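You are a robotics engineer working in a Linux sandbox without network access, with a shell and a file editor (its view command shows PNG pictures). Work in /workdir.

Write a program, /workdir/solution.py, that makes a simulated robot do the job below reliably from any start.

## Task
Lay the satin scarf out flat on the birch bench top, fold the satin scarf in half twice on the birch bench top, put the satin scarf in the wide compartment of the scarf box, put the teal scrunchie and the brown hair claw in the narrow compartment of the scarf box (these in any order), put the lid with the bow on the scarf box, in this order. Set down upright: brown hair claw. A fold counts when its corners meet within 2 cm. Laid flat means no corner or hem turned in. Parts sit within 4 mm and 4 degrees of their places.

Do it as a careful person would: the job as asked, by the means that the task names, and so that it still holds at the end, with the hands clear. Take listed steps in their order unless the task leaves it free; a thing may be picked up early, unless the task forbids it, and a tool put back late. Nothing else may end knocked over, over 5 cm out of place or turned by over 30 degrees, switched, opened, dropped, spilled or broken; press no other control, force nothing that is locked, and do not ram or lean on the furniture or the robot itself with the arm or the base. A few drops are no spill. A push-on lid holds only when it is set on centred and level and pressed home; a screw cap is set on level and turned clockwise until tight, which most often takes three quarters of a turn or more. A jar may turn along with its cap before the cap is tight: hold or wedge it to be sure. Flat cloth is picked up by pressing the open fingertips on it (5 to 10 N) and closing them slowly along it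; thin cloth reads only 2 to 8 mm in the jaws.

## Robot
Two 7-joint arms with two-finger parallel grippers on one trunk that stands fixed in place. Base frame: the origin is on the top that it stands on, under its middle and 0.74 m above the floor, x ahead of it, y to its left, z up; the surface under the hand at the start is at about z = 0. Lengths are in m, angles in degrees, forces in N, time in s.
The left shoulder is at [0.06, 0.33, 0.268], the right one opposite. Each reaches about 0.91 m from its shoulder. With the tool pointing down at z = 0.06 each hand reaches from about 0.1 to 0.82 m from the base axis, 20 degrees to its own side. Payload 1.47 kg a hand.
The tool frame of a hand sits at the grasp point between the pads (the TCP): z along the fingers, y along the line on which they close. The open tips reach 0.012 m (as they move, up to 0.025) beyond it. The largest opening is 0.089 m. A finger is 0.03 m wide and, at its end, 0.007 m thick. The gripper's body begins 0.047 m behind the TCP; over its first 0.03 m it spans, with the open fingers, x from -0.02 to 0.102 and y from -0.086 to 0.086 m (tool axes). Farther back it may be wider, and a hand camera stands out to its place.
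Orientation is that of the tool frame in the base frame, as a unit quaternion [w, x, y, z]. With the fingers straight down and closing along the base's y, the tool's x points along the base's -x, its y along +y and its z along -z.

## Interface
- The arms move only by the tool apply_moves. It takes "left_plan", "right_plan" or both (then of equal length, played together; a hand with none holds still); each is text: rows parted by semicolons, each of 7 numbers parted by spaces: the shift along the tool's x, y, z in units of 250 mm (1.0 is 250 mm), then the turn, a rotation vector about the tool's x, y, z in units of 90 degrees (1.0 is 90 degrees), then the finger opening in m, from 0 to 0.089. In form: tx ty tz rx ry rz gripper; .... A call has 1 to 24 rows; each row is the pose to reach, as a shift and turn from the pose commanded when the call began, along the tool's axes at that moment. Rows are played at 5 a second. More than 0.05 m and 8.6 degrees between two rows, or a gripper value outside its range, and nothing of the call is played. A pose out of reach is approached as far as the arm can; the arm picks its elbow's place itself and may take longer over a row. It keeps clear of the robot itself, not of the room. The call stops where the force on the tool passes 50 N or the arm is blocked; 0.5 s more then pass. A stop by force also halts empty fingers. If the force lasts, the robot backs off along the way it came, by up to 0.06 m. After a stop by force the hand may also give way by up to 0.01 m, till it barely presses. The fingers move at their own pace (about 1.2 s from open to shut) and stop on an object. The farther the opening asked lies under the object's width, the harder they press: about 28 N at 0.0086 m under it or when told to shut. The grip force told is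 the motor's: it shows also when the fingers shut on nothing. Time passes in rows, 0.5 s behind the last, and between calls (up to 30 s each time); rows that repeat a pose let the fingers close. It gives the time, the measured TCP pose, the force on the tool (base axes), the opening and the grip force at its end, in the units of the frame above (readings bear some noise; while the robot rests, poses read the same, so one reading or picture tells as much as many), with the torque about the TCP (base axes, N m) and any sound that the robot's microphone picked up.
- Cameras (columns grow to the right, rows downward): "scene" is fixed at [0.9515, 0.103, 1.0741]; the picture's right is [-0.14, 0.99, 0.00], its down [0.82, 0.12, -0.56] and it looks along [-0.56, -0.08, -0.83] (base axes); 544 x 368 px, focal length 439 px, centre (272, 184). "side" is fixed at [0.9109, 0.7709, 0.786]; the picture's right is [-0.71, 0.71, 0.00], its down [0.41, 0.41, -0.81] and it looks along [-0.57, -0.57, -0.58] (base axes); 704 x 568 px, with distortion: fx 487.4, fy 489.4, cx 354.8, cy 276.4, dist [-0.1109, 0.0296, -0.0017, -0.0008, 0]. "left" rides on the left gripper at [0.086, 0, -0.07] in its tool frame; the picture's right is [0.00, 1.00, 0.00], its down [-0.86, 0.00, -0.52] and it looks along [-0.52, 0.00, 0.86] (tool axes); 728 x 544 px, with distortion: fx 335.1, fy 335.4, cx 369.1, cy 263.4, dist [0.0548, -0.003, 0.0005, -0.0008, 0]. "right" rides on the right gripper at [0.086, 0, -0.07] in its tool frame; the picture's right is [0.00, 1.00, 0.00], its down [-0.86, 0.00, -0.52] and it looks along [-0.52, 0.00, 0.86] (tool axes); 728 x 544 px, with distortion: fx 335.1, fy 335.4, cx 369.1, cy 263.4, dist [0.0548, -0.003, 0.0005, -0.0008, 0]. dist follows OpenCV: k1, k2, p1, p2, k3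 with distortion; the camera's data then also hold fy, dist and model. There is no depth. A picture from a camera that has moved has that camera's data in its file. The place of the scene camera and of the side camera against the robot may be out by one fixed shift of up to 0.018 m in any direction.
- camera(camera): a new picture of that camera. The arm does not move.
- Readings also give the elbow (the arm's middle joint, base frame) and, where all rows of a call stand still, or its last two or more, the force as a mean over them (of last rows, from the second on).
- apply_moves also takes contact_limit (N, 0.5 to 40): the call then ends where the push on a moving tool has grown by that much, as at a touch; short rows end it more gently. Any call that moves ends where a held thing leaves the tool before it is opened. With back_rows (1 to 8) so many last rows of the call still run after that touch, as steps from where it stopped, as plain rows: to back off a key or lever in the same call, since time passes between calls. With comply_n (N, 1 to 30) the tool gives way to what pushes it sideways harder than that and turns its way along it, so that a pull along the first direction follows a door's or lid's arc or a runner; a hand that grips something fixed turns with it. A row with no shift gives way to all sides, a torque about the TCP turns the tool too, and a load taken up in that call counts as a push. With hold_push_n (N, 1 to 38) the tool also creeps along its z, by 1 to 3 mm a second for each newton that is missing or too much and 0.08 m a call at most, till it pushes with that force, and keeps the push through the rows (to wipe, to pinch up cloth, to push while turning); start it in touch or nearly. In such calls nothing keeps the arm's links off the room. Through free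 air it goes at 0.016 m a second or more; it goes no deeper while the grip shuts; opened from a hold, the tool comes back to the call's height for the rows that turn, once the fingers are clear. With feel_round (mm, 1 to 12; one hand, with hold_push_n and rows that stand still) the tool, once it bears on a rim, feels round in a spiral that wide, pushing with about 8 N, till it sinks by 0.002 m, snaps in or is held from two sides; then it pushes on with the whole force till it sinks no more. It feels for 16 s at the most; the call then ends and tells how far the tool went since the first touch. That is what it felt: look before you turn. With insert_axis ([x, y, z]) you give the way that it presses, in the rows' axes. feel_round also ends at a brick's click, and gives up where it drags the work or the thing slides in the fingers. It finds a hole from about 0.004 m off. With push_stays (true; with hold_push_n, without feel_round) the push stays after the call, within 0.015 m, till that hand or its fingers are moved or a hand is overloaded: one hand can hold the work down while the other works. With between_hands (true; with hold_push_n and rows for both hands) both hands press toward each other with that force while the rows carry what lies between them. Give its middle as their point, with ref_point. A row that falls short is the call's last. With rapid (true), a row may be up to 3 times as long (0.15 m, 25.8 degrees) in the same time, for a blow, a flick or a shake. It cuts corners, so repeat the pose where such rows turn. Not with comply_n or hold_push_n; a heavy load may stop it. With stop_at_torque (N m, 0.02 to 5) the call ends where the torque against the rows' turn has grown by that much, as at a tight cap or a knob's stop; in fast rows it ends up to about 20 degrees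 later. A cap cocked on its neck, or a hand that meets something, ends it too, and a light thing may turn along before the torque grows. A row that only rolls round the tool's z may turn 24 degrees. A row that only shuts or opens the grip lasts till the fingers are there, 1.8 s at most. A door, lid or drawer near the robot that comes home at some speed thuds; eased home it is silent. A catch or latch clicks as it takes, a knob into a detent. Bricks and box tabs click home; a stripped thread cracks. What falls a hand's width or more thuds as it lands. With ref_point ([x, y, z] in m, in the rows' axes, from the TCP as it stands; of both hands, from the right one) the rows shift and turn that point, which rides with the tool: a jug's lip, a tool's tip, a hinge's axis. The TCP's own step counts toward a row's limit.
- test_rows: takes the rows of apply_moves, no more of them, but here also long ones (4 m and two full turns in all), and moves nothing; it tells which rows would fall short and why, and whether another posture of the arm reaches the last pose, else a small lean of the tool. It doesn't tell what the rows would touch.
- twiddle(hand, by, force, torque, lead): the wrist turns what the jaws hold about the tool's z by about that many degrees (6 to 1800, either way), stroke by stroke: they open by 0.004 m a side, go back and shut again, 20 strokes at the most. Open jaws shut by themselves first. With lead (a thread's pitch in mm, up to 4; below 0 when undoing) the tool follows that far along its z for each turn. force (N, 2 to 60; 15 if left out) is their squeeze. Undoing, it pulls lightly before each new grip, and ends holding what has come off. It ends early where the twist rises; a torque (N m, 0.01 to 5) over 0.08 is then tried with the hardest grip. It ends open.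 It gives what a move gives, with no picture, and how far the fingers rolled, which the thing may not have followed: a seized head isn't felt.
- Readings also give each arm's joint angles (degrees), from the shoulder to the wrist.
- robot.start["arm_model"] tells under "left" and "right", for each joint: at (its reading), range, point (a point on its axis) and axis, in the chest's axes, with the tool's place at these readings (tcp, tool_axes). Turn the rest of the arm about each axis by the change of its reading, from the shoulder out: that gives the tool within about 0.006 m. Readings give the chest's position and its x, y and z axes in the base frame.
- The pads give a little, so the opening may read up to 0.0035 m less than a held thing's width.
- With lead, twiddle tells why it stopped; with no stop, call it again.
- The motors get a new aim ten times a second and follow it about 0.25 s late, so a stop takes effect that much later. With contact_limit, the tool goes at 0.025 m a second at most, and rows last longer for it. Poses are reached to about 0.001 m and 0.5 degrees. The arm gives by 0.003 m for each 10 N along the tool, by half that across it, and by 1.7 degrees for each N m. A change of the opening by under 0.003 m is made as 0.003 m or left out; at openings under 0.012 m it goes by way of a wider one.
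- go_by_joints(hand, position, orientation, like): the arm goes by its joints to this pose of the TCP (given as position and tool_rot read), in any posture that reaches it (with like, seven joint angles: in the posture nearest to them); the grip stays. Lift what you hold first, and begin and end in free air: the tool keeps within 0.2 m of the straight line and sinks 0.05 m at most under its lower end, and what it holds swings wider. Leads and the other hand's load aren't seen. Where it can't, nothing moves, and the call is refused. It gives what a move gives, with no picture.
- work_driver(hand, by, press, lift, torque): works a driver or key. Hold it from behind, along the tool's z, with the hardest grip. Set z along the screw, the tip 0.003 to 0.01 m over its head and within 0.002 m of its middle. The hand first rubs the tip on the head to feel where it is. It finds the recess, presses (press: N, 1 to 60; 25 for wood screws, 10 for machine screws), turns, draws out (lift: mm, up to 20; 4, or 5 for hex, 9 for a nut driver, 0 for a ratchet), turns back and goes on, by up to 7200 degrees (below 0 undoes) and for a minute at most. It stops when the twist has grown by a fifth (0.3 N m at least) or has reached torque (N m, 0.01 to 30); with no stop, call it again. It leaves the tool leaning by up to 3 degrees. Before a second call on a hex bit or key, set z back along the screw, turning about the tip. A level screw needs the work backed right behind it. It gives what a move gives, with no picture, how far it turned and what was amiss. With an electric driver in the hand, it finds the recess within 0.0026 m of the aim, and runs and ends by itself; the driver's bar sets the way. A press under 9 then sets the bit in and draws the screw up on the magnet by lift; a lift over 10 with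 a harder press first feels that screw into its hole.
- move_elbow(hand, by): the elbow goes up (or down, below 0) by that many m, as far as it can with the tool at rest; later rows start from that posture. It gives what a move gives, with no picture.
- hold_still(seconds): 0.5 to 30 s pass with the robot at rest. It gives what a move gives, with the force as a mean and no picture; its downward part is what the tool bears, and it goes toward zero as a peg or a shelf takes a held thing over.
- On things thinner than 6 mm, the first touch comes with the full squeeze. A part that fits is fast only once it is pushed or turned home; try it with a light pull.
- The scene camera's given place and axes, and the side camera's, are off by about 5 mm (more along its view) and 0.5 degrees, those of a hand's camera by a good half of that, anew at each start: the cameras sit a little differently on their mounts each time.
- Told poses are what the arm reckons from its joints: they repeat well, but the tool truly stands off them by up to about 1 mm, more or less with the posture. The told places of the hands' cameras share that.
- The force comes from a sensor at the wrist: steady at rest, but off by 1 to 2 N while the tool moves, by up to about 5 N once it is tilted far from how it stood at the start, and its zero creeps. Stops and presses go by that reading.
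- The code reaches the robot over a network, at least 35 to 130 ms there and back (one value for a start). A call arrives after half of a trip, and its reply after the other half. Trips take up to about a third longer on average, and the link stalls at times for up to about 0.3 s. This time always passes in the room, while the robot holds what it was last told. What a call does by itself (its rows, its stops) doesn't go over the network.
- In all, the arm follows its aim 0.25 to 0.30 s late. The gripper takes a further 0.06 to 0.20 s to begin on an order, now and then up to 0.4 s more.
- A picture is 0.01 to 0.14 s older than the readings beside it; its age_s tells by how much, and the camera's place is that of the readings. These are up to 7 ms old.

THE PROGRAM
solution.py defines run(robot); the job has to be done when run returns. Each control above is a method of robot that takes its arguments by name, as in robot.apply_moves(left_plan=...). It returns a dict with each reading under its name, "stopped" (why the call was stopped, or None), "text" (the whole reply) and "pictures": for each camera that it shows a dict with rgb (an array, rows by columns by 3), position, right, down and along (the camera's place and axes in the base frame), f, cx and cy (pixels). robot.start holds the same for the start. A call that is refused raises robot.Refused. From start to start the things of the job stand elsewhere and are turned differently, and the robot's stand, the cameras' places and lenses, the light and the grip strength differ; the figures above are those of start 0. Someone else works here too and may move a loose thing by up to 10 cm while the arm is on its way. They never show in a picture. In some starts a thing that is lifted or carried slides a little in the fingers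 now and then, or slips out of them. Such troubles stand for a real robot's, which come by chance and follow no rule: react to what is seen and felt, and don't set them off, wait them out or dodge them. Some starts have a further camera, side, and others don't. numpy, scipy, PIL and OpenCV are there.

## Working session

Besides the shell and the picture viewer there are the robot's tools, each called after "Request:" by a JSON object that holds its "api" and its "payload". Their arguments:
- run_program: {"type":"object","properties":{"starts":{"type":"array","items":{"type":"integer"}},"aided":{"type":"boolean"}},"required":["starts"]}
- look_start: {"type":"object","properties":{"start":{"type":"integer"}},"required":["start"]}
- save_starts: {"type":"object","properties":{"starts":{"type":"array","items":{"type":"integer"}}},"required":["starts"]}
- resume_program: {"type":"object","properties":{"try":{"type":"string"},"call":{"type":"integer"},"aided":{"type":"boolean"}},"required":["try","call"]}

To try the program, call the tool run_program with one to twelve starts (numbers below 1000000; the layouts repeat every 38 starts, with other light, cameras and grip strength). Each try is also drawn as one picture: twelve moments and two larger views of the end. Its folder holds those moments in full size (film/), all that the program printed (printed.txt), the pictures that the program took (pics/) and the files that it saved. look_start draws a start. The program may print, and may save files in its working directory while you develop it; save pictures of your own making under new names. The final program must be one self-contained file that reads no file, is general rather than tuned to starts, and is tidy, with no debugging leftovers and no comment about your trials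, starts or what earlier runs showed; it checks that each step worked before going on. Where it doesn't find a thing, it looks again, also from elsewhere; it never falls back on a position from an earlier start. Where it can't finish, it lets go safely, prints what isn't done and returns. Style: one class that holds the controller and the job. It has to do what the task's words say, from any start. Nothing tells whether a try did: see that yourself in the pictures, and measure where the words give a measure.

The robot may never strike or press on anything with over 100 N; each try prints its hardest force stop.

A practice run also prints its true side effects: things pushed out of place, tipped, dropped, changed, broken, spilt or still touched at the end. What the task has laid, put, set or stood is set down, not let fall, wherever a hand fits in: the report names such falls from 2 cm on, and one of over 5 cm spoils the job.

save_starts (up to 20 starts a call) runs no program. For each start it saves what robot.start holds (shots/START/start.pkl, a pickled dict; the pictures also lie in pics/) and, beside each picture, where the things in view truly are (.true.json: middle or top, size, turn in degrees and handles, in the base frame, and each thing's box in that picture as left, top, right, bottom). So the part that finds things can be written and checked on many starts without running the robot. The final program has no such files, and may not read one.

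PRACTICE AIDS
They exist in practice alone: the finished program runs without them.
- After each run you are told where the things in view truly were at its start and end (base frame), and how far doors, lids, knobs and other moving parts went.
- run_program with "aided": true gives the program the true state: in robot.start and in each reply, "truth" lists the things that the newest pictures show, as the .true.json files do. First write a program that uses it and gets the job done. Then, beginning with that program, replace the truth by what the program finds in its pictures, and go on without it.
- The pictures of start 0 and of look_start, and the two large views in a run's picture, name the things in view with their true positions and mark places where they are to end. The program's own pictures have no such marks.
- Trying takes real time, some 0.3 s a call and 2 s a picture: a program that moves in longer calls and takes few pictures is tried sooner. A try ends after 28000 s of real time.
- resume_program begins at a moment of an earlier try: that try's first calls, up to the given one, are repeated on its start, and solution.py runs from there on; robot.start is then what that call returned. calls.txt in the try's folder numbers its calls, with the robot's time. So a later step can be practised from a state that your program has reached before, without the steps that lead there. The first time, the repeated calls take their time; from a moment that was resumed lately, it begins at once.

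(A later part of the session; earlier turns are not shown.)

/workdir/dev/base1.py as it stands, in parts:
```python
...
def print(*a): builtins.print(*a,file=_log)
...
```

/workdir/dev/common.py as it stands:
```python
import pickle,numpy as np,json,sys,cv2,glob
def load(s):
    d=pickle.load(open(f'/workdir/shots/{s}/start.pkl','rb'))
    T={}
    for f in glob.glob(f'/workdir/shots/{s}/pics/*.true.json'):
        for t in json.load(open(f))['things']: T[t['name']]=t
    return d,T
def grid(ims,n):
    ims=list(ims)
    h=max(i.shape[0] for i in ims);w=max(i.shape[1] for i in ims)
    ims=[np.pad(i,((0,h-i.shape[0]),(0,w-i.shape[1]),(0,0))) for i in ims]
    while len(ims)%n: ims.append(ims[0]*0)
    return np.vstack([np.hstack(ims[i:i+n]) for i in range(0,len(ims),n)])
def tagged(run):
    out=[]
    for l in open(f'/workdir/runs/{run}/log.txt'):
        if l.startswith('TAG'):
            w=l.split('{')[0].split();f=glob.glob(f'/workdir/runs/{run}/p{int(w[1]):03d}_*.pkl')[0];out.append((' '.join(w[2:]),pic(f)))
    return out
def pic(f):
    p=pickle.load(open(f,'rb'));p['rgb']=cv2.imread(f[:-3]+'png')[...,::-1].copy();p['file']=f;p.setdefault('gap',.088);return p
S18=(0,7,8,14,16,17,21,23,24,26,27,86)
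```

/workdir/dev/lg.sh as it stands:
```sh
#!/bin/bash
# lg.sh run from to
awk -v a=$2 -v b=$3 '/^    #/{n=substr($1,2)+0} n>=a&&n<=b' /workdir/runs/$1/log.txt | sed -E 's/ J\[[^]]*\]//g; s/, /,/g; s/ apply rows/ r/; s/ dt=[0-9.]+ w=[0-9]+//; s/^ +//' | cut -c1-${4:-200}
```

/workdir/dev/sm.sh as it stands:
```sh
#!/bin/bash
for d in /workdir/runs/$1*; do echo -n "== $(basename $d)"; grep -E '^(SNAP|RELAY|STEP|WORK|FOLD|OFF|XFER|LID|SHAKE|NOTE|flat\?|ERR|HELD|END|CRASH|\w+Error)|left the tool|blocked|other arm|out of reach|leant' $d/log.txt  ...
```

View /workdir/dev/m.png

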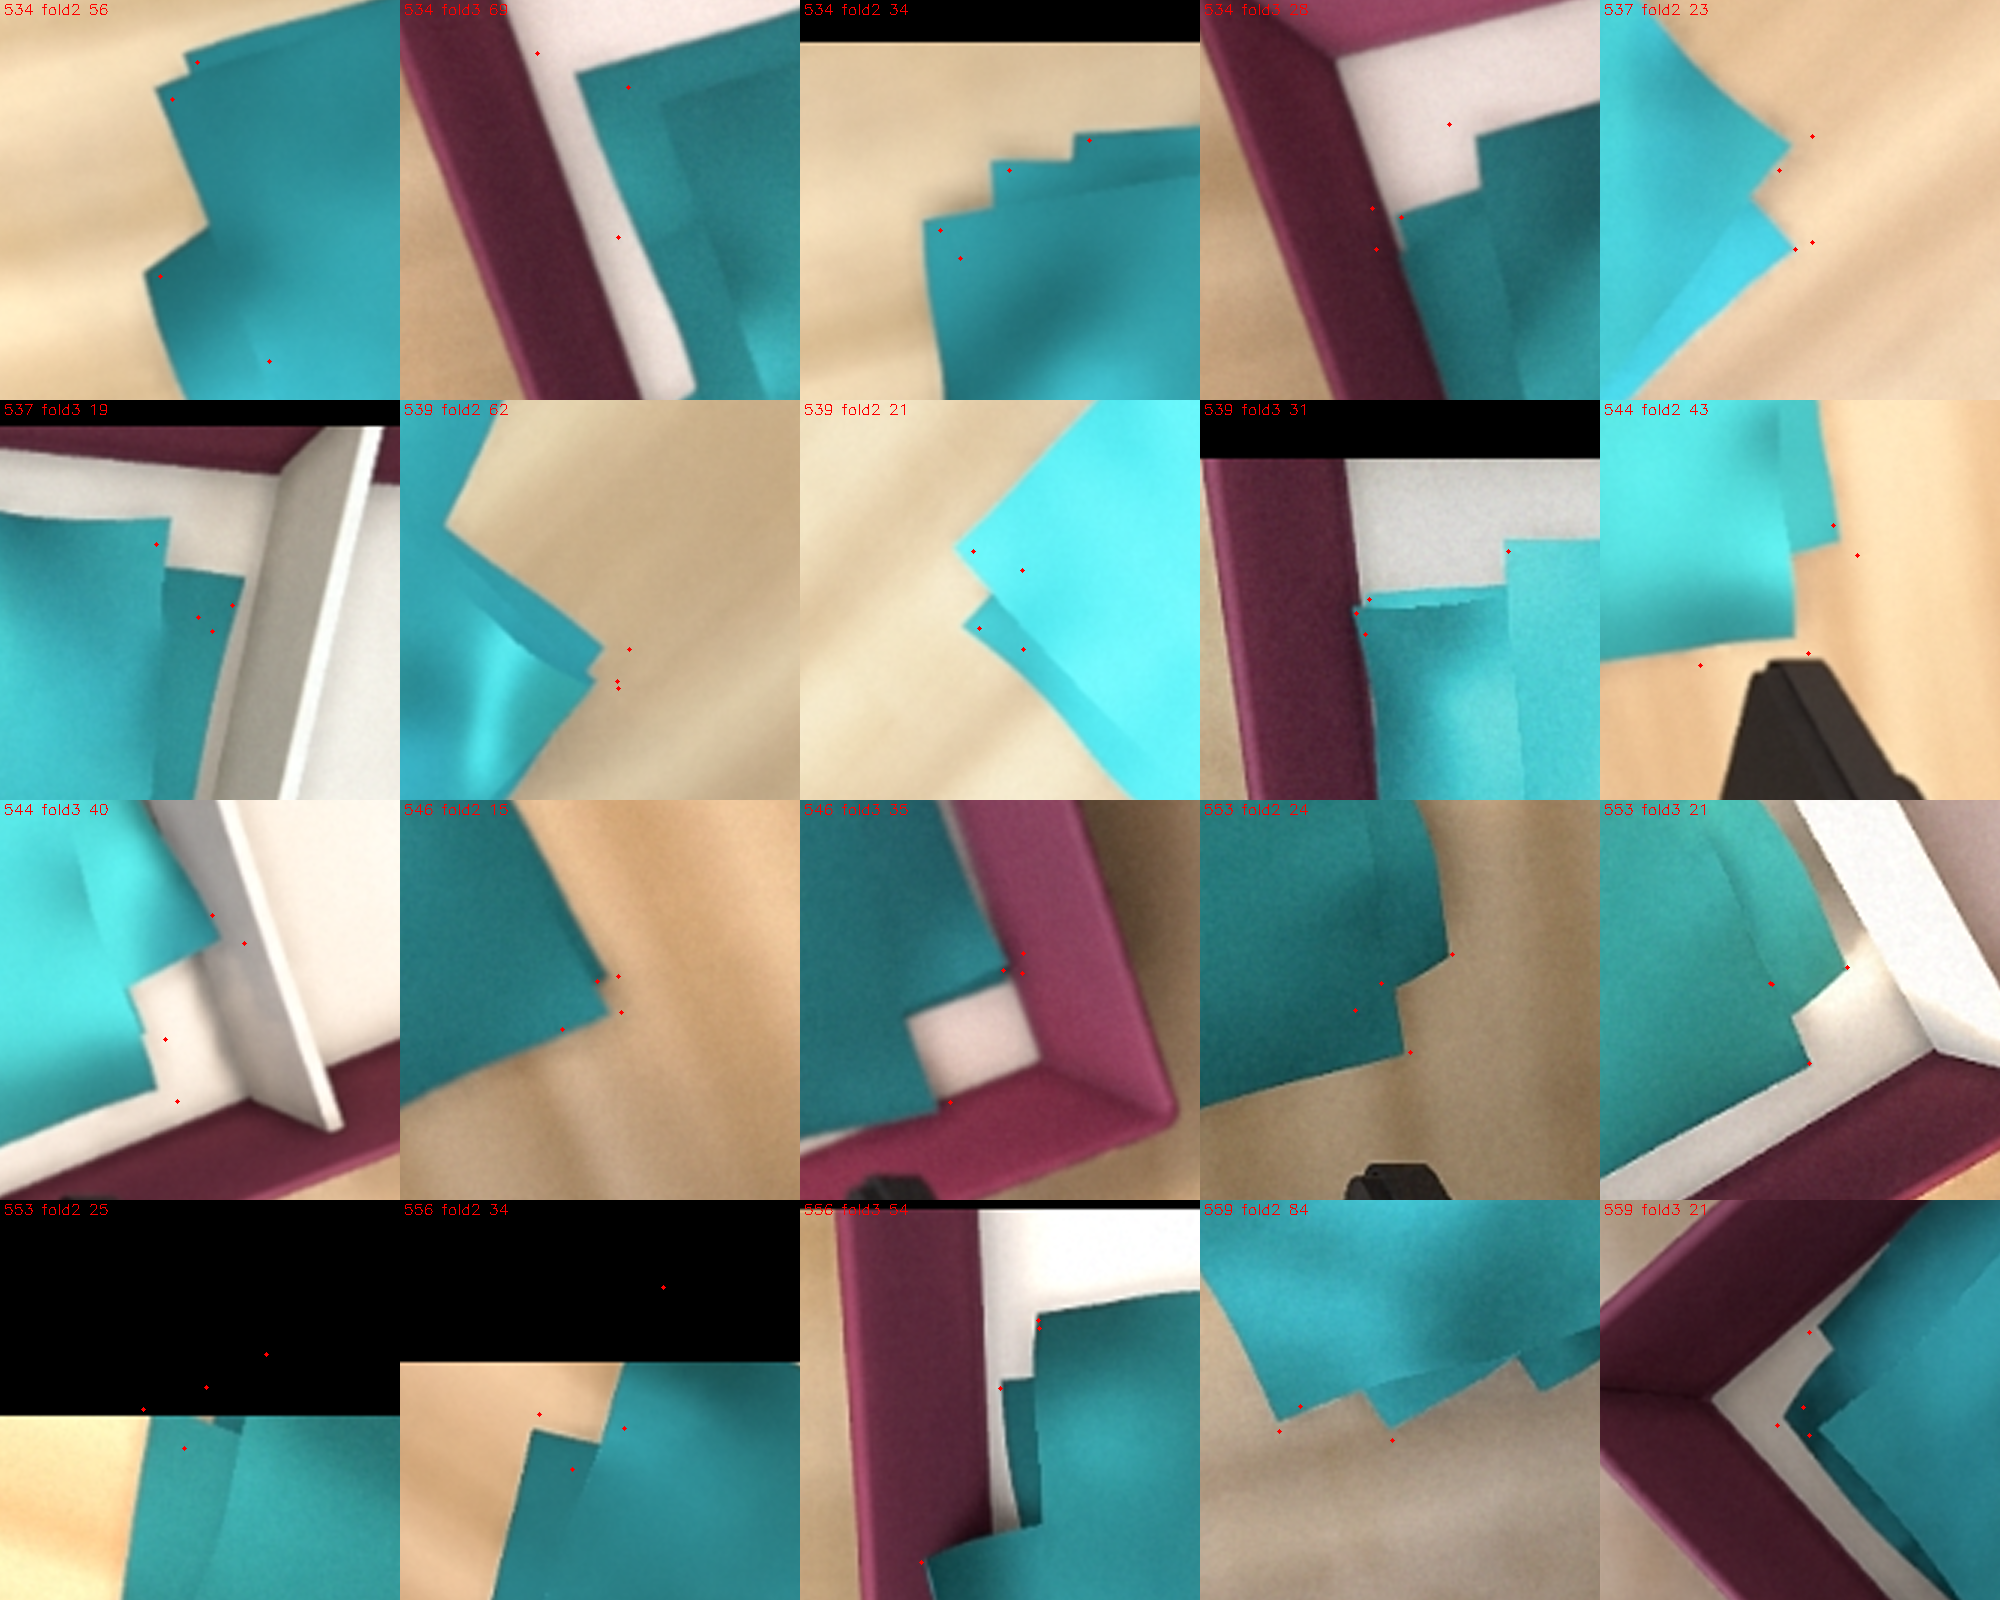

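```bash
cd /workdir/dev; cat > v2.py <<'E'
from common import *
D=set();Z=[]
for f in glob.glob('/workdir/runs/02[0-3]*/p*.pkl'):
    t=pickle.load(open(f,'rb'))['truth'].get('satin scarf')
    if not t or 'own_corners' not in t: continue
    A=np.array(t['corners']);B=np.array(t['own_corners'])
    if t['lies_open']>.97: Z.append((t['top_z'],B[:,2].max(),t['lies_open']))
    for a in A:
        if np.linalg.norm(B-a,axis=1).min()>0:
            for b in B:
                d=np.linalg.norm(a-b)
                if d<.1: D.add((f.split('/')[3],round(d*1e3,1)))
d=np.array([x[1] for x in D]);h=np.bincount(np.int32(np.round(d)))
print([(i,int(n)) for i,n in enumerate(h) if n>5]);print(np.percentile(Z,[5,50,95],axis=0))
E
python3 v2.py; ./sm.sh 022 'out of reach' | grep -o 'XFER.\{0,200\}' | cut -c1-200
```

```text
[(13, 6), (14, 8), (26, 6), (27, 7), (28, 12), (30, 8), (32, 11), (36, 7), (41, 6), (42, 8), (44, 7), (45, 7), (49, 9), (50, 12), (51, 8), (52, 10), (53, 11), (54, 11), (55, 12), (56, 27), (57, 12), (58, 16), (59, 8), (60, 6), (62, 9), (69, 6), (71, 9), (72, 8), (79, 9), (81, 8), (82, 7), (84, 9), (85, 10), (86, 6), (87, 7), (88, 8), (89, 7), (90, 11), (91, 7), (92, 6), (93, 7), (94, 14), (95, 6), (96, 7), (97, 9), (98, 12)]
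[[0.007   0.      0.98   ]
 [0.008   0.004   0.98   ]
 [0.012   0.00775 0.99   ]]
XFER 2.4/12 37 END t=523 wall=3039 
XFER 2.1/28 24 END t=538 wall=3133 
XFER 3.6/4 17 END t=516 wall=3111 
XFER 4.0/7 25 END t=501 wall=2831 
XFER 2.1/28 18 END t=535 wall=3151 
```

```bash
cd /workdir/dev; for d in ../runs/022*; do if grep -q XFER $d/log.txt; then echo == $d; n=$(grep -n XFER $d/log.txt | head -1 | cut -d: -f1); head -$n $d/log.txt | grep "pic " | tail -4 | cut -c1-170; fi; done; cat e14.py | sed -n 1,200p | grep -n -A22 "def xfer\|XFER" | head -50
```

```text
== ../runs/022_start459
  pic 305 scene [[0.47, 0.14, 0.003], [0.526, 0.132, 0.005], [0.518, -0.218, 0.0], [0.483, -0.205, 0.001]] 0.54 0.025
  pic 319 right [[0.464, 0.061, 0.005], [0.505, 0.068, 0.006], [0.504, 0.062, 0.003], [0.474, 0.039, 0.0]] 0.28 0.03
  pic 321 right [[0.464, 0.061, 0.005], [0.505, 0.068, 0.006], [0.504, 0.062, 0.003], [0.474, 0.039, 0.0]] 0.28 0.03
  pic 333 left [[0.519, 0.413, 0.008], [0.548, 0.433, 0.01], [0.552, 0.429, 0.007], [0.523, 0.414, 0.004]] 0.28 0.034
== ../runs/022_start465
  pic 321 scene [[0.475, 0.122, 0.011], [0.462, 0.07, 0.001], [0.49, -0.248, 0.0], [0.497, -0.23, 0.003]] 0.5 0.015
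  pic 334 right [[0.489, 0.057, 0.003], [0.522, 0.04, 0.0], [0.475, 0.033, 0.001], [0.479, 0.016, 0.0]] 0.3 0.025
  pic 336 right [[0.489, 0.057, 0.003], [0.522, 0.04, 0.0], [0.475, 0.033, 0.001], [0.479, 0.016, 0.0]] 0.3 0.025
  pic 348 left [[0.544, 0.367, 0.009], [0.561, 0.361, 0.009], [0.538, 0.366, 0.004], [0.541, 0.352, 0.004]] 0.27 0.042
== ../runs/022_start505
  pic 306 scene [[0.231, -0.202, 0.001], [0.235, -0.189, 0.003], [0.576, -0.19, 0.003], [0.58, -0.208, 0.005]] 0.5 0.019
  pic 317 right [[0.363, -0.235, 0.002], [0.357, -0.217, 0.002], [0.392, -0.23, 0.0], [0.365, -0.234, 0.0]] 0.25 0.03
  pic 319 right [[0.363, -0.235, 0.002], [0.357, -0.217, 0.002], [0.392, -0.23, 0.0], [0.365, -0.234, 0.0]] 0.25 0.03
  pic 332 right [[0.625, 0.315, 0.006], [0.611, 0.317, 0.008], [0.619, 0.33, 0.004], [0.624, 0.314, 0.004]] 0.26 0.026
== ../runs/022_start507
  pic 276 scene [[0.481, 0.096, 0.001], [0.503, 0.099, 0.0], [0.51, -0.245, 0.0], [0.471, -0.25, 0.003]] 0.52 0.018
  pic 290 right [[0.485, 0.016, 0.002], [0.509, 0.019, 0.0], [0.514, 0.009, 0.001], [0.478, 0.009, 0.0]] 0.27 0.025
  pic 292 right [[0.485, 0.016, 0.002], [0.509, 0.019, 0.0], [0.514, 0.009, 0.001], [0.478, 0.009, 0.0]] 0.27 0.025
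  pic 304 left [[0.6, 0.349, 0.007], [0.61, 0.37, 0.004], [0.613, 0.364, 0.005], [0.589, 0.359, 0.004]] 0.28 0.026
== ../runs/022_start513
  pic 302 scene [[0.494, -0.214, 0.003], [0.497, 0.133, 0.001], [0.507, 0.132, 0.0], [0.491, -0.217, 0.0]] 0.49 0.016
  pic 316 right [[0.502, 0.037, 0.0], [0.487, 0.047, 0.003], [0.5, 0.044, 0.001], [0.497, 0.047, 0.001]] 0.25 0.02
  pic 318 right [[0.502, 0.037, 0.0], [0.487, 0.047, 0.003], [0.5, 0.044, 0.001], [0.497, 0.047, 0.001]] 0.25 0.02
  pic 330 left [[0.609, 0.393, 0.004], [0.592, 0.387, 0.008], [0.597, 0.403, 0.005], [0.6, 0.402, 0.005]] 0.23 0.037
69:        j.lift_into_box(j.look_at_scarf()[0],-lay.ahead);j.close('xfer');log('XFER',*j.got,mm(j.errs()[5]))
```

```bash
cd /workdir/dev; cp -r src src_023; grep -n -A14 "def choose_work_area" src_020/h_job.py; cat ed.py; cat fake.py; cat t15.py | head -40; grep -h "^WORK" ../runs/02[1-3]*/log.txt | head -30
```

```text
66:    def choose_work_area(self):
67-        """The square of free bench, the lid aside, that suits both arms best."""
68-        middles = np.mgrid[0.3:0.48:0.01, -0.26:0.16:0.01].reshape(2, -1).T
69-        best = (np.inf,)
70-        for turn in range(-45, 45, 15):
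71-            room = self.room(oblong(middles, turn, (SCARF, SCARF)), ["box"]).min(axis=1)
72-            cost = (4000 * over(0.055, room) ** 2 + 0.02 * abs(turn)
73-                    + 300 * (middles[:, 0] - 0.41) ** 2 + 100 * (middles[:, 1] + 0.03) ** 2)
74-            if cost.min() < best[0]:
75-                best = (cost.min(), middles[cost.argmin()], turn)
76-        _, self.work_place, self.work_turn = best
77-
78-    def move_lid(self, suits, height):
79-        """Set the lid down at the nearest free place that suits."""
80-        middles, choices = MAP[::4, ::4].reshape(-1, 2), []
def sub(p,a,b):
    s=open('/workdir/dev/src/'+p).read();assert s.count(a)==1,(p,a,s.count(a));open('/workdir/dev/src/'+p,'w').write(s.replace(a,b))
def put(p,name,text):
    "replace a method"
    import re
    s=open('/workdir/dev/src/'+p).read();m=re.search(r'(    @staticmethod\n)?    def %s\(.*?(?=\n    def |\n    @|\n    # ----|\n\ndef |\Z)'%name,s,re.S)
    open('/workdir/dev/src/'+p,'w').write(s[:m.start()]+(text.strip('\n')+'\n'+('\n' if m.end()==len(s) else '')+s[m.end():] if text else s[m.end()+1:]))
# kinematic stand-in with a crude renderer: catches exceptions before a real run
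import sys,os,re,types
from common import *
from scipy.spatial.transform import Rotation as R
import importlib.util
s=int(sys.argv[1]);os.system('rm -rf /tmp/999_start%d'%s);os.makedirs('/tmp/999_start%d'%s);os.chdir('/tmp/999_start%d'%s)
sp=importlib.util.spec_from_file_location('sol','/workdir/solution.py');m=importlib.util.module_from_spec(sp);sys.dont_write_bytecode=True;sp.loader.exec_module(m)
d,T=load(s%38);way=m.way
def rect(c,yaw,a,b,z): return np.c_[m.oblong(np.array(c[:2]),yaw,(a,b))[[0,42,48,6]],[z]*4]
class F:
    Refused=type('Refused',(Exception,),{})
    def __init__(s): s.start=dict(d,truth=list(T.values()));s.st={k:v for k,v in d.items() if k!='pictures'};s.C=np.array(T['satin scarf']['corners'])[:,:2];s.held={};s.stage=0;s.j=m.ScarfJob(s);s.p0=None
    def tip(s,h): q=R.from_quat(s.st[h+'_tool_rot'],scalar_first=True);return s.st[h+'_position']+q.apply([0,0,.026]),m.heading(q.apply([0,1,0]))
    def move_elbow(s,**k): return s.st
    hold_still=move_elbow
    def apply_moves(s,**k):
        st=dict(s.st,stopped=None,text='');old={h:s.tip(h) for h in m.HANDS};shut={}
        for h in m.HANDS:
            if h+'_plan' in k:
                rows=np.array([[float(x) for x in r.split()] for r in k[h+'_plan'].split(';')]);assert len(rows)<=24
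                z=np.vstack([np.zeros(7),rows]);f=3 if k.get('rapid') else 1;rr=R.from_rotvec(z[:,3:6]*np.pi/2)
                a=np.linalg.norm(np.diff(z[:,:3],axis=0),axis=1).max()*.25;b=np.degrees((rr[:-1].inv()*rr[1:]).magnitude().max())
                assert a<=.05*f and b<=8.6*f,(a,b)
                q=R.from_quat(st[h+'_tool_rot'],scalar_first=True);st[h+'_position']=list(st[h+'_position']+q.apply(rows[-1,:3]*.25));st[h+'_tool_rot']=list((q*rr[-1]).as_quat(scalar_first=True))
                st[h+'_finger_gap']=rows[-1,6];n=len(rows);shut[h]=rows[-1,6]==0;st[h+'_elbow']=[.06,.33*m.SIDE[h],.56]
                J=list(st[h+'_joint angles']);sh=np.array([.06,.33*m.SIDE[h]])
                dy=np.degrees((q*rr[1:]*(q*rr[:-1]).inv()).as_rotvec()[:,2].sum())-(m.heading(np.array(st[h+'_position'][:2])-sh)-m.heading(np.array(s.st[h+'_position'][:2])-sh))
                J[6]+=m.SIDE[h]*dy;st[h+'_joint angles']=J
        st['time_s']+=.2*n+.6;s.st=st;cloth=[h for h in s.held if s.held[h]=='cloth']
        for h in shut:
            p,y=s.tip(h)
            if not shut[h]: s.held.pop(h,0);continue
            if h not in s.held: s.held[h]=next((n for n in('scarf box lid','brown hair claw','teal scrunchie') if m.length(p[:2]-T[n]['centre'][:2])<.012),'cloth');s.p0=np.mean([s.tip(x)[0][:2] for x in shut],0)
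            elif s.held[h]!='cloth': t=T[s.held[h]];t['centre']=list(t['centre']+p-old[h][0]);t['yaw']=t.get('yaw',0)+y-old[h][1]
            st[h+'_finger_gap']=.003 if s.held[h] in('cloth','teal scrunchie') else .024
        s.top=max([getattr(s,'top',0)]+[s.tip(h)[0][2] for h in s.held]) if cloth else 0
        if cloth and not s.held and s.top>.1 and not(s.stage==2 and st['time_s']<float(os.environ.get('HOLD',0))):
            J=m.JOB[0];u=m.unit(np.mean([s.tip(x)[0][:2] for x in cloth],0)-s.p0);s.stage+=1
            if s.stage==1: s.C=rect(J.work_place,J.work_turn+2,.35,.35,0)[:,:2]
            elif s.stage<4: s.C=rect(J.work_place,m.heading(J.u),.175,.35/(s.stage-1),0)[:,:2]
            elif s.stage>4: s.stage=1;s.C=rect(J.work_place,J.work_turn+2,.35,.35,0)[:,:2]
            else: w=T['wide compartment of the scarf box'];s.C=rect(w['top'],w['yaw'],.175,.175,0)[:,:2]
            T["satin scarf"]["own_corners"]=np.c_[s.C[[[0,1,2,3],[0,0,3,3],[0]*4][min(s.stage-1,2)]],[0]*4].tolist()
        return st
    def camera(s,camera):
        p=dict(d['pictures'][camera])
        if camera in m.HANDS:
            q=R.from_quat(s.st[camera+'_tool_rot'],scalar_first=True);p.update(position=list(s.st[camera+'_position']+q.apply([.086,0,-.07])),right=list(q.apply([0,1,0])),down=list(q.apply([-.857,0,-.515])),along=list(q.apply([-.515,0,.857])),camera=camera)
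            im=np.full(p['rgb'].shape,128,np.uint8)
            def poly(P,c):
                P=np.vstack([np.linspace(a,b,30) for a,b in zip(P,np.roll(P,-1,0))]);cv2.fillPoly(im,[np.int32(np.clip(s.j.to_pixels(p,P[:,:2],P[:,2]),-3e4,3e4)*16)],c,cv2.LINE_8,4)
            def walls(t,a,b,z0,z1):
                A,B=rect(t['centre'],t['yaw'],a,b,z0),rect(t['centre'],t['yaw'],a,b,z1)
                for i in range(4): poly(np.array([A[i-1],A[i],B[i],B[i-1]]),(150,70,100))
            b=T['birch bench top']
            for c in m.oblong(np.array(b['top'][:2]),b['yaw'],np.array(b['size'])*6/7):
                if (np.r_[c,0]-p['position'])@p['along']>-.02: poly(rect(c,b['yaw'],b['size'][0]/7,b['size'][1]/7,0),(210,185,145))
            b=T['scarf box'];poly(rect(b['centre'],b['yaw'],.21,.284,.004),(230,228,225));walls(b,.216,.29,.003,.041);walls(b,.21,.284,.004,.041);walls(b,.213,.287,.004,.041)
            n=T['narrow compartment of the scarf box'];c=np.array(b['centre'][:2]);c=c+(n['top'][:2]-c)*.0695/.106
            for z in np.arange(.004,.037,.002):poly(rect(c,n['yaw'],.21,.002,z),(220,218,215))
            poly(np.c_[s.C,[.001]*4],(20,140,150));t=T['brown hair claw'];poly(rect(t['centre'],t['yaw'],.045,.022,t['centre'][2]),(140,85,30))
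            c=T['teal scrunchie']['centre'];poly(np.c_[c[:2]+.027*way(np.arange(0,360,30)),[c[2]]*12],(20,140,150))
            t=T['scarf box lid'];z=t['centre'][2]-.021;walls(t,.2245,.2985,z+.003,z+.0165);poly(rect(t['centre'],t['yaw'],.2245,.2985,z+.0165),(150,70,100))
            for a,b in((.2245,.023),(.023,.2985)):poly(rect(t['centre'],t['yaw'],a,b,z+.0165),(225,220,200))
            p['rgb']=im
        return {'pictures':{camera:p},'truth':list(T.values())}
m.run(F());os.system("grep -v '^    #' log.txt | cut -c1-200|grep -v -e '^  pic' -e '^>' -e '^<' -e '^   !' -e ^SNAP -e ^OFF -e ^TAG -e ^HELD | tr '\n' ' '; echo")
from common import *
import re,job,types
from job import *
d,T=load(0);J=ScarfJob(types.SimpleNamespace(start=d))
TR=[]
for r in sorted(glob.glob('/workdir/runs/022*')):
    for l in open(r+'/log.txt'):
        m=re.match(r'TRIAL (\d+) \[(.*?)\] push (\d+) sw (\d) lean (\d) (\S+) (\S+) moved \[(.*?)\] uv (.*)',l)
        if not m: continue
        at,depth,bite,inset=map(int,m[2].split());p=pic(glob.glob(r+'/p%03d_*.pkl'%int(m[1]))[0]);uv=np.array(eval(m[9]))
        TR.append(dict(run=r[-3:],n=int(m[1]),at=at,depth=depth,bite=bite,inset=inset,push=int(m[3]),sw=int(m[4]),lean=int(m[5]),H=m[6],C=m[7],moved=list(map(int,m[8].split())),p=p,P=uv[:2],v=uv[2:]))
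if __name__=='__main__':
    sel=[t for t in TR if eval(sys.argv[1],dict(t))];sel.sort(key=lambda t:(t['bite'],t['push'],t['inset'],t['lean'],t['sw']));ims=[]
    for t in sel:
        im=cv2.resize(t['p']['rgb'][190:440,240:500,::-1],(156,150),interpolation=cv2.INTER_AREA)
        cv2.putText(im,'%(run)s b%(bite)d p%(push)d i%(inset)d l%(lean)d s%(sw)d'%t,(1,10),0,.38,(0,0,200),1);cv2.putText(im,t['H'],(1,145),0,.45,(0,255,255),1);ims.append(im)
    g=grid(ims,11);cv2.imwrite('m.png',g);print(len(TR),len(sel),g.shape)
```

```bash
cd /workdir/dev; ./lg.sh 020_start169 96 104 260; ./lg.sh 020_start98 80 88 260; for s in 546 548 553 556; do echo == $s; grep -B2 -E "force.*(50|passed)|passes" ../runs/023_start$s/log.txt | cut -c1-250 | head -12; done
```

```text
#96 r 8  t=155 |l [0.334,0.134,0.026] F[-0.6,0.7,6.0] gap 0.0019/4.8 |r [0.121,-0.086,0.026] F[-1.1,0.9,7.6] gap 0.0019/2.9
#97 r 2  t=156 |l [0.332,0.134,0.037] F[-0.2,0.0,-0.2] gap 0.0019/4.4 |r [0.12,-0.089,0.037] F[-0.2,-0.4,-0.2] gap 0.0019/3.1
HELD 1.9 1.9
#98 r 2  t=158 |l [0.351,0.115,0.066] F[-0.3,0.0,-0.3] gap 0.0019/4.3 |r [0.139,-0.108,0.066] F[-0.5,0.3,0.0] gap 0.0019/3.0
#99 r 13  t=161 |l [0.511,-0.038,0.06] F[-0.4,0.0,-0.3] gap 0.0019/4.4 |r [0.296,-0.265,0.06] F[0.0,0.3,0.1] gap 0.0019/2.4
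pic 100 left [[0.32,-0.319,0.004],[0.564,-0.071,0.001],[0.509,-0.011,0.027],[0.269,-0.265,0.027]] 0.5 0.049
OFF [2 -3] [0 1]
pic 101 right [[0.32,-0.319,0.004],[0.564,-0.071,0.001],[0.509,-0.011,0.027],[0.269,-0.265,0.027]] 0.5 0.049
OFF [1 4] [3 -1]
#102 r 3  t=162 |l [0.527,-0.058,0.03] F[-0.5,0.1,-0.2] gap 0.0019/4.1 |r [0.309,-0.283,0.03] F[0.1,0.4,0.3] gap 0.0019/2.7
SNAP 92 [-75 -1 -81 0] [-175 -178 174 169]
#103 r 7  t=164 |l [0.542,-0.071,0.032] F[-0.3,0.3,-0.1] gap 0.012/0.2 |r [0.329,-0.302,0.032] F[-0.2,0.3,0.1] gap 0.012/0.0
! 103 left hand out of reach,approached as far as the arm can: row 4 (row 4: the arm is stretched; short by 0.008 m and 0.0 degrees)
#104 r 1  t=165 |l [0.542,-0.071,0.032] F[-0.3,0.3,-0.1] gap 0.02/0.1 |r [0.329,-0.302,0.032] F[-0.3,0.4,-0.1] gap 0.02/0.0
#80 r 13  t=140 |l [0.593,0.028,0.062] F[-0.3,0.0,0.3] gap 0.0019/4.3 |r [0.389,-0.202,0.062] F[0.0,0.5,0.1] gap 0.0016/28.2
pic 81 left [[0.414,-0.261,0.0],[0.363,-0.201,0.017],[0.598,0.052,0.026],[0.656,-0.01,0.006]] 0.51 0.051
OFF [10 -2] [-1 4]
pic 82 right [[0.414,-0.261,0.0],[0.363,-0.201,0.017],[0.598,0.052,0.026],[0.656,-0.01,0.006]] 0.51 0.051
OFF [-2 3] [1 -3]
#83 r 4  t=142 |l [0.619,0.0,0.035] F[0.0,-0.2,0.3] gap 0.0019/4.7 |r [0.402,-0.217,0.034] F[0.0,0.7,0.8] gap 0.0016/28.2
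SNAP 92 [-80 -2 -76 9] [-170 -180 175 168]
#84 r 7  t=144 |l [0.64,-0.019,0.036] F[0.1,0.0,0.2] gap 0.012/0.1 |r [0.427,-0.24,0.036] F[0.2,0.6,0.2] gap 0.0115/0.1
! 84 left hand out of reach,approached as far as the arm can: row 5 (row 5: the arm is stretched; short by 0.007 m and 0.0 degrees)
#85 r 1  t=145 |l [0.64,-0.019,0.037] F[0.1,0.1,0.1] gap 0.02/0.0 |r [0.427,-0.24,0.036] F[0.3,0.6,0.2] gap 0.0195/0.0
#86 r 2  t=146 |l [0.638,-0.018,0.086] F[0.1,0.0,0.7] gap 0.02/0.1 |r [0.427,-0.24,0.087] F[-0.4,0.5,-0.1] gap 0.0195/0.1
#87 r 9 {'rapid': True} t=148 |l [0.638,-0.018,0.086] F[-0.2,-0.1,0.1] gap 0.02/0.1 |r [0.427,-0.24,0.111] F[0.1,0.3,0.2] gap 0.0877/0.1
! 87 left hand out of reach,approached as far as the arm can: row 1 (row 1: the arm is stretched; short by 0.024 m and 0.0 degrees)
#88 r 9 {'rapid': True} t=151 |l [0.406,0.493,0.196] F[0.0,0.0,-0.1] gap 0.02/0.0 |r [0.404,-0.491,0.195] F[-0.2,0.1,0.1] gap 0.0877/0.1
== 546
NOTE wd#127
    #128 apply rows 17 {'rapid': True} t=227 dt=1.0 w=7 |l [0.409, -0.006, 0.052] F[-1.5, -0.6, -0.9] gap 0.0864/0.0 J[20, 20, 20, 123, 6, 38, 76] |r [0.324, -0.083, 0.015] F[0.3, 0.4, 2.3] gap 0.0867/0.8 J[24, 7, 17, 150, -6, 22, 4]
   ! 128 stops so far: 1, the hardest at 50 N / stopped in row 3 (right hand): the force on the tool passed its limit at 50 N (the readings are from after the stop); the commanded pose is now the measured one
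--
FOLD 2 t=236 #132 135 2 5.6 off -1
    #133 apply rows 6 {'rapid': True} t=238 dt=2.3 w=3 |l [0.403, -0.017, 0.165] F[8.7, -8.5, -1.6] gap 0.0697/5.1 J[16, 8, 24, 119, 12, 54, 72] |r [0.336, -0.103, 0.112] F[-10.4, 9.9, 1.5] gap 0.0694/0.0 J[21, -11, 18, 149, 4, 41, -2]
   ! 133 stops so far: 2, the hardest at 50 N / stopped in row 6 (left hand): the force on the tool passed its limit at 50 N (the readings are from after the stop) (hand on the other arm); the commanded pose is now the measured one
NOTE wd#133
    #134 apply rows 7 {'rapid': True} t=239 dt=1.0 w=2 |l [0.413, -0.021, 0.172] F[0.3, -0.2, 0.0] gap 0.0683/0.1 J[17, 9, 23, 116, 10, 55, 74] |r [0.353, -0.113, 0.118] F[-0.2, 0.6, -0.1] gap 0.0694/0.0 J[20, -11, 19, 148, -3, 41, 0]
   ! 134 stops so far: 3, the hardest at 56 N / stopped in row 2 (right hand): the force on the tool passed its limit at 56 N (the readings are from after the stop) (hand on the other arm); the commanded pose is now the measured one
--
NOTE wd#148
== 548
   ! 114 right hand out of reach, approached as far as the arm can: row 1
    #115 apply rows 2  t=198 dt=1.1 w=5 |l [0.322, 0.037, 0.066] F[-2.1, 0.4, 3.1] gap 0.036/0.0 J[37, 2, 10, 144, -1, 33, 59] |r [0.297, -0.238, 0.062] F[-0.7, 0.0, 0.0] gap 0.0356/0.2 J[6, -24, 18, 171, 14, 33, 46]
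   ! 115 stops so far: 1, the hardest at 50 N / stopped in row 2 (left hand): the force on the tool passed its limit at 50 N (the readings are from after the stop); the commanded pose is now the measured one
== 553
FOLD 2 t=210 #120 135 0 4.7 off 2
    #121 apply rows 6 {'rapid': True} t=212 dt=2.5 w=4 |l [0.476, 0.076, 0.115] F[0.6, 1.2, 0.3] gap 0.0683/0.1 J[13, 16, 11, 116, 16, 54, 59] |r [0.388, -0.025, 0.122] F[-0.6, -0.9, -0.6] gap 0.0689/0.0 J[30, 4, 12, 131, 0, 44, -1]
   ! 121 stops so far: 1, the hardest at 50 N / stopped in row 6 (right hand): the force on the tool passed its limit at 50 N (the readings are from after the stop) (hand on the other arm); the commanded pose is now the measured one
== 556
    #40 apply rows 12  t=63 dt=3.2 w=20 |l [0.441, 0.333, 0.445] F[0.1, 0.0, 0.0] gap 0.002/4.5 J[58, -22, -43, 95, -15, 100, -64] |r [0.584, 0.156, 0.437] F[0.7, 0.0, -0.4] gap 0.002/5.1 J[38, 15, 5, 86, -1, 29, 65]
    #41 apply rows 20  t=68 dt=4.8 w=34 |l [0.184, 0.075, 0.043] F[1.1, 0.2, 3.9] gap 0.002/3.8 J[73, -12, -10, 166, -2, 26, -13] |r [0.343, -0.087, 0.043] F[-0.7, 0.2, 2.1] gap 0.002/4.3 J[35, 3, 5, 149, 0, 27, 62]
   ! 41 stops so far: 1, the hardest at 50 N / stopped in row 20 (left hand): the force on the tool passed its limit at 50 N (the readings are from after the stop); the commanded pose is now the measured one
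```

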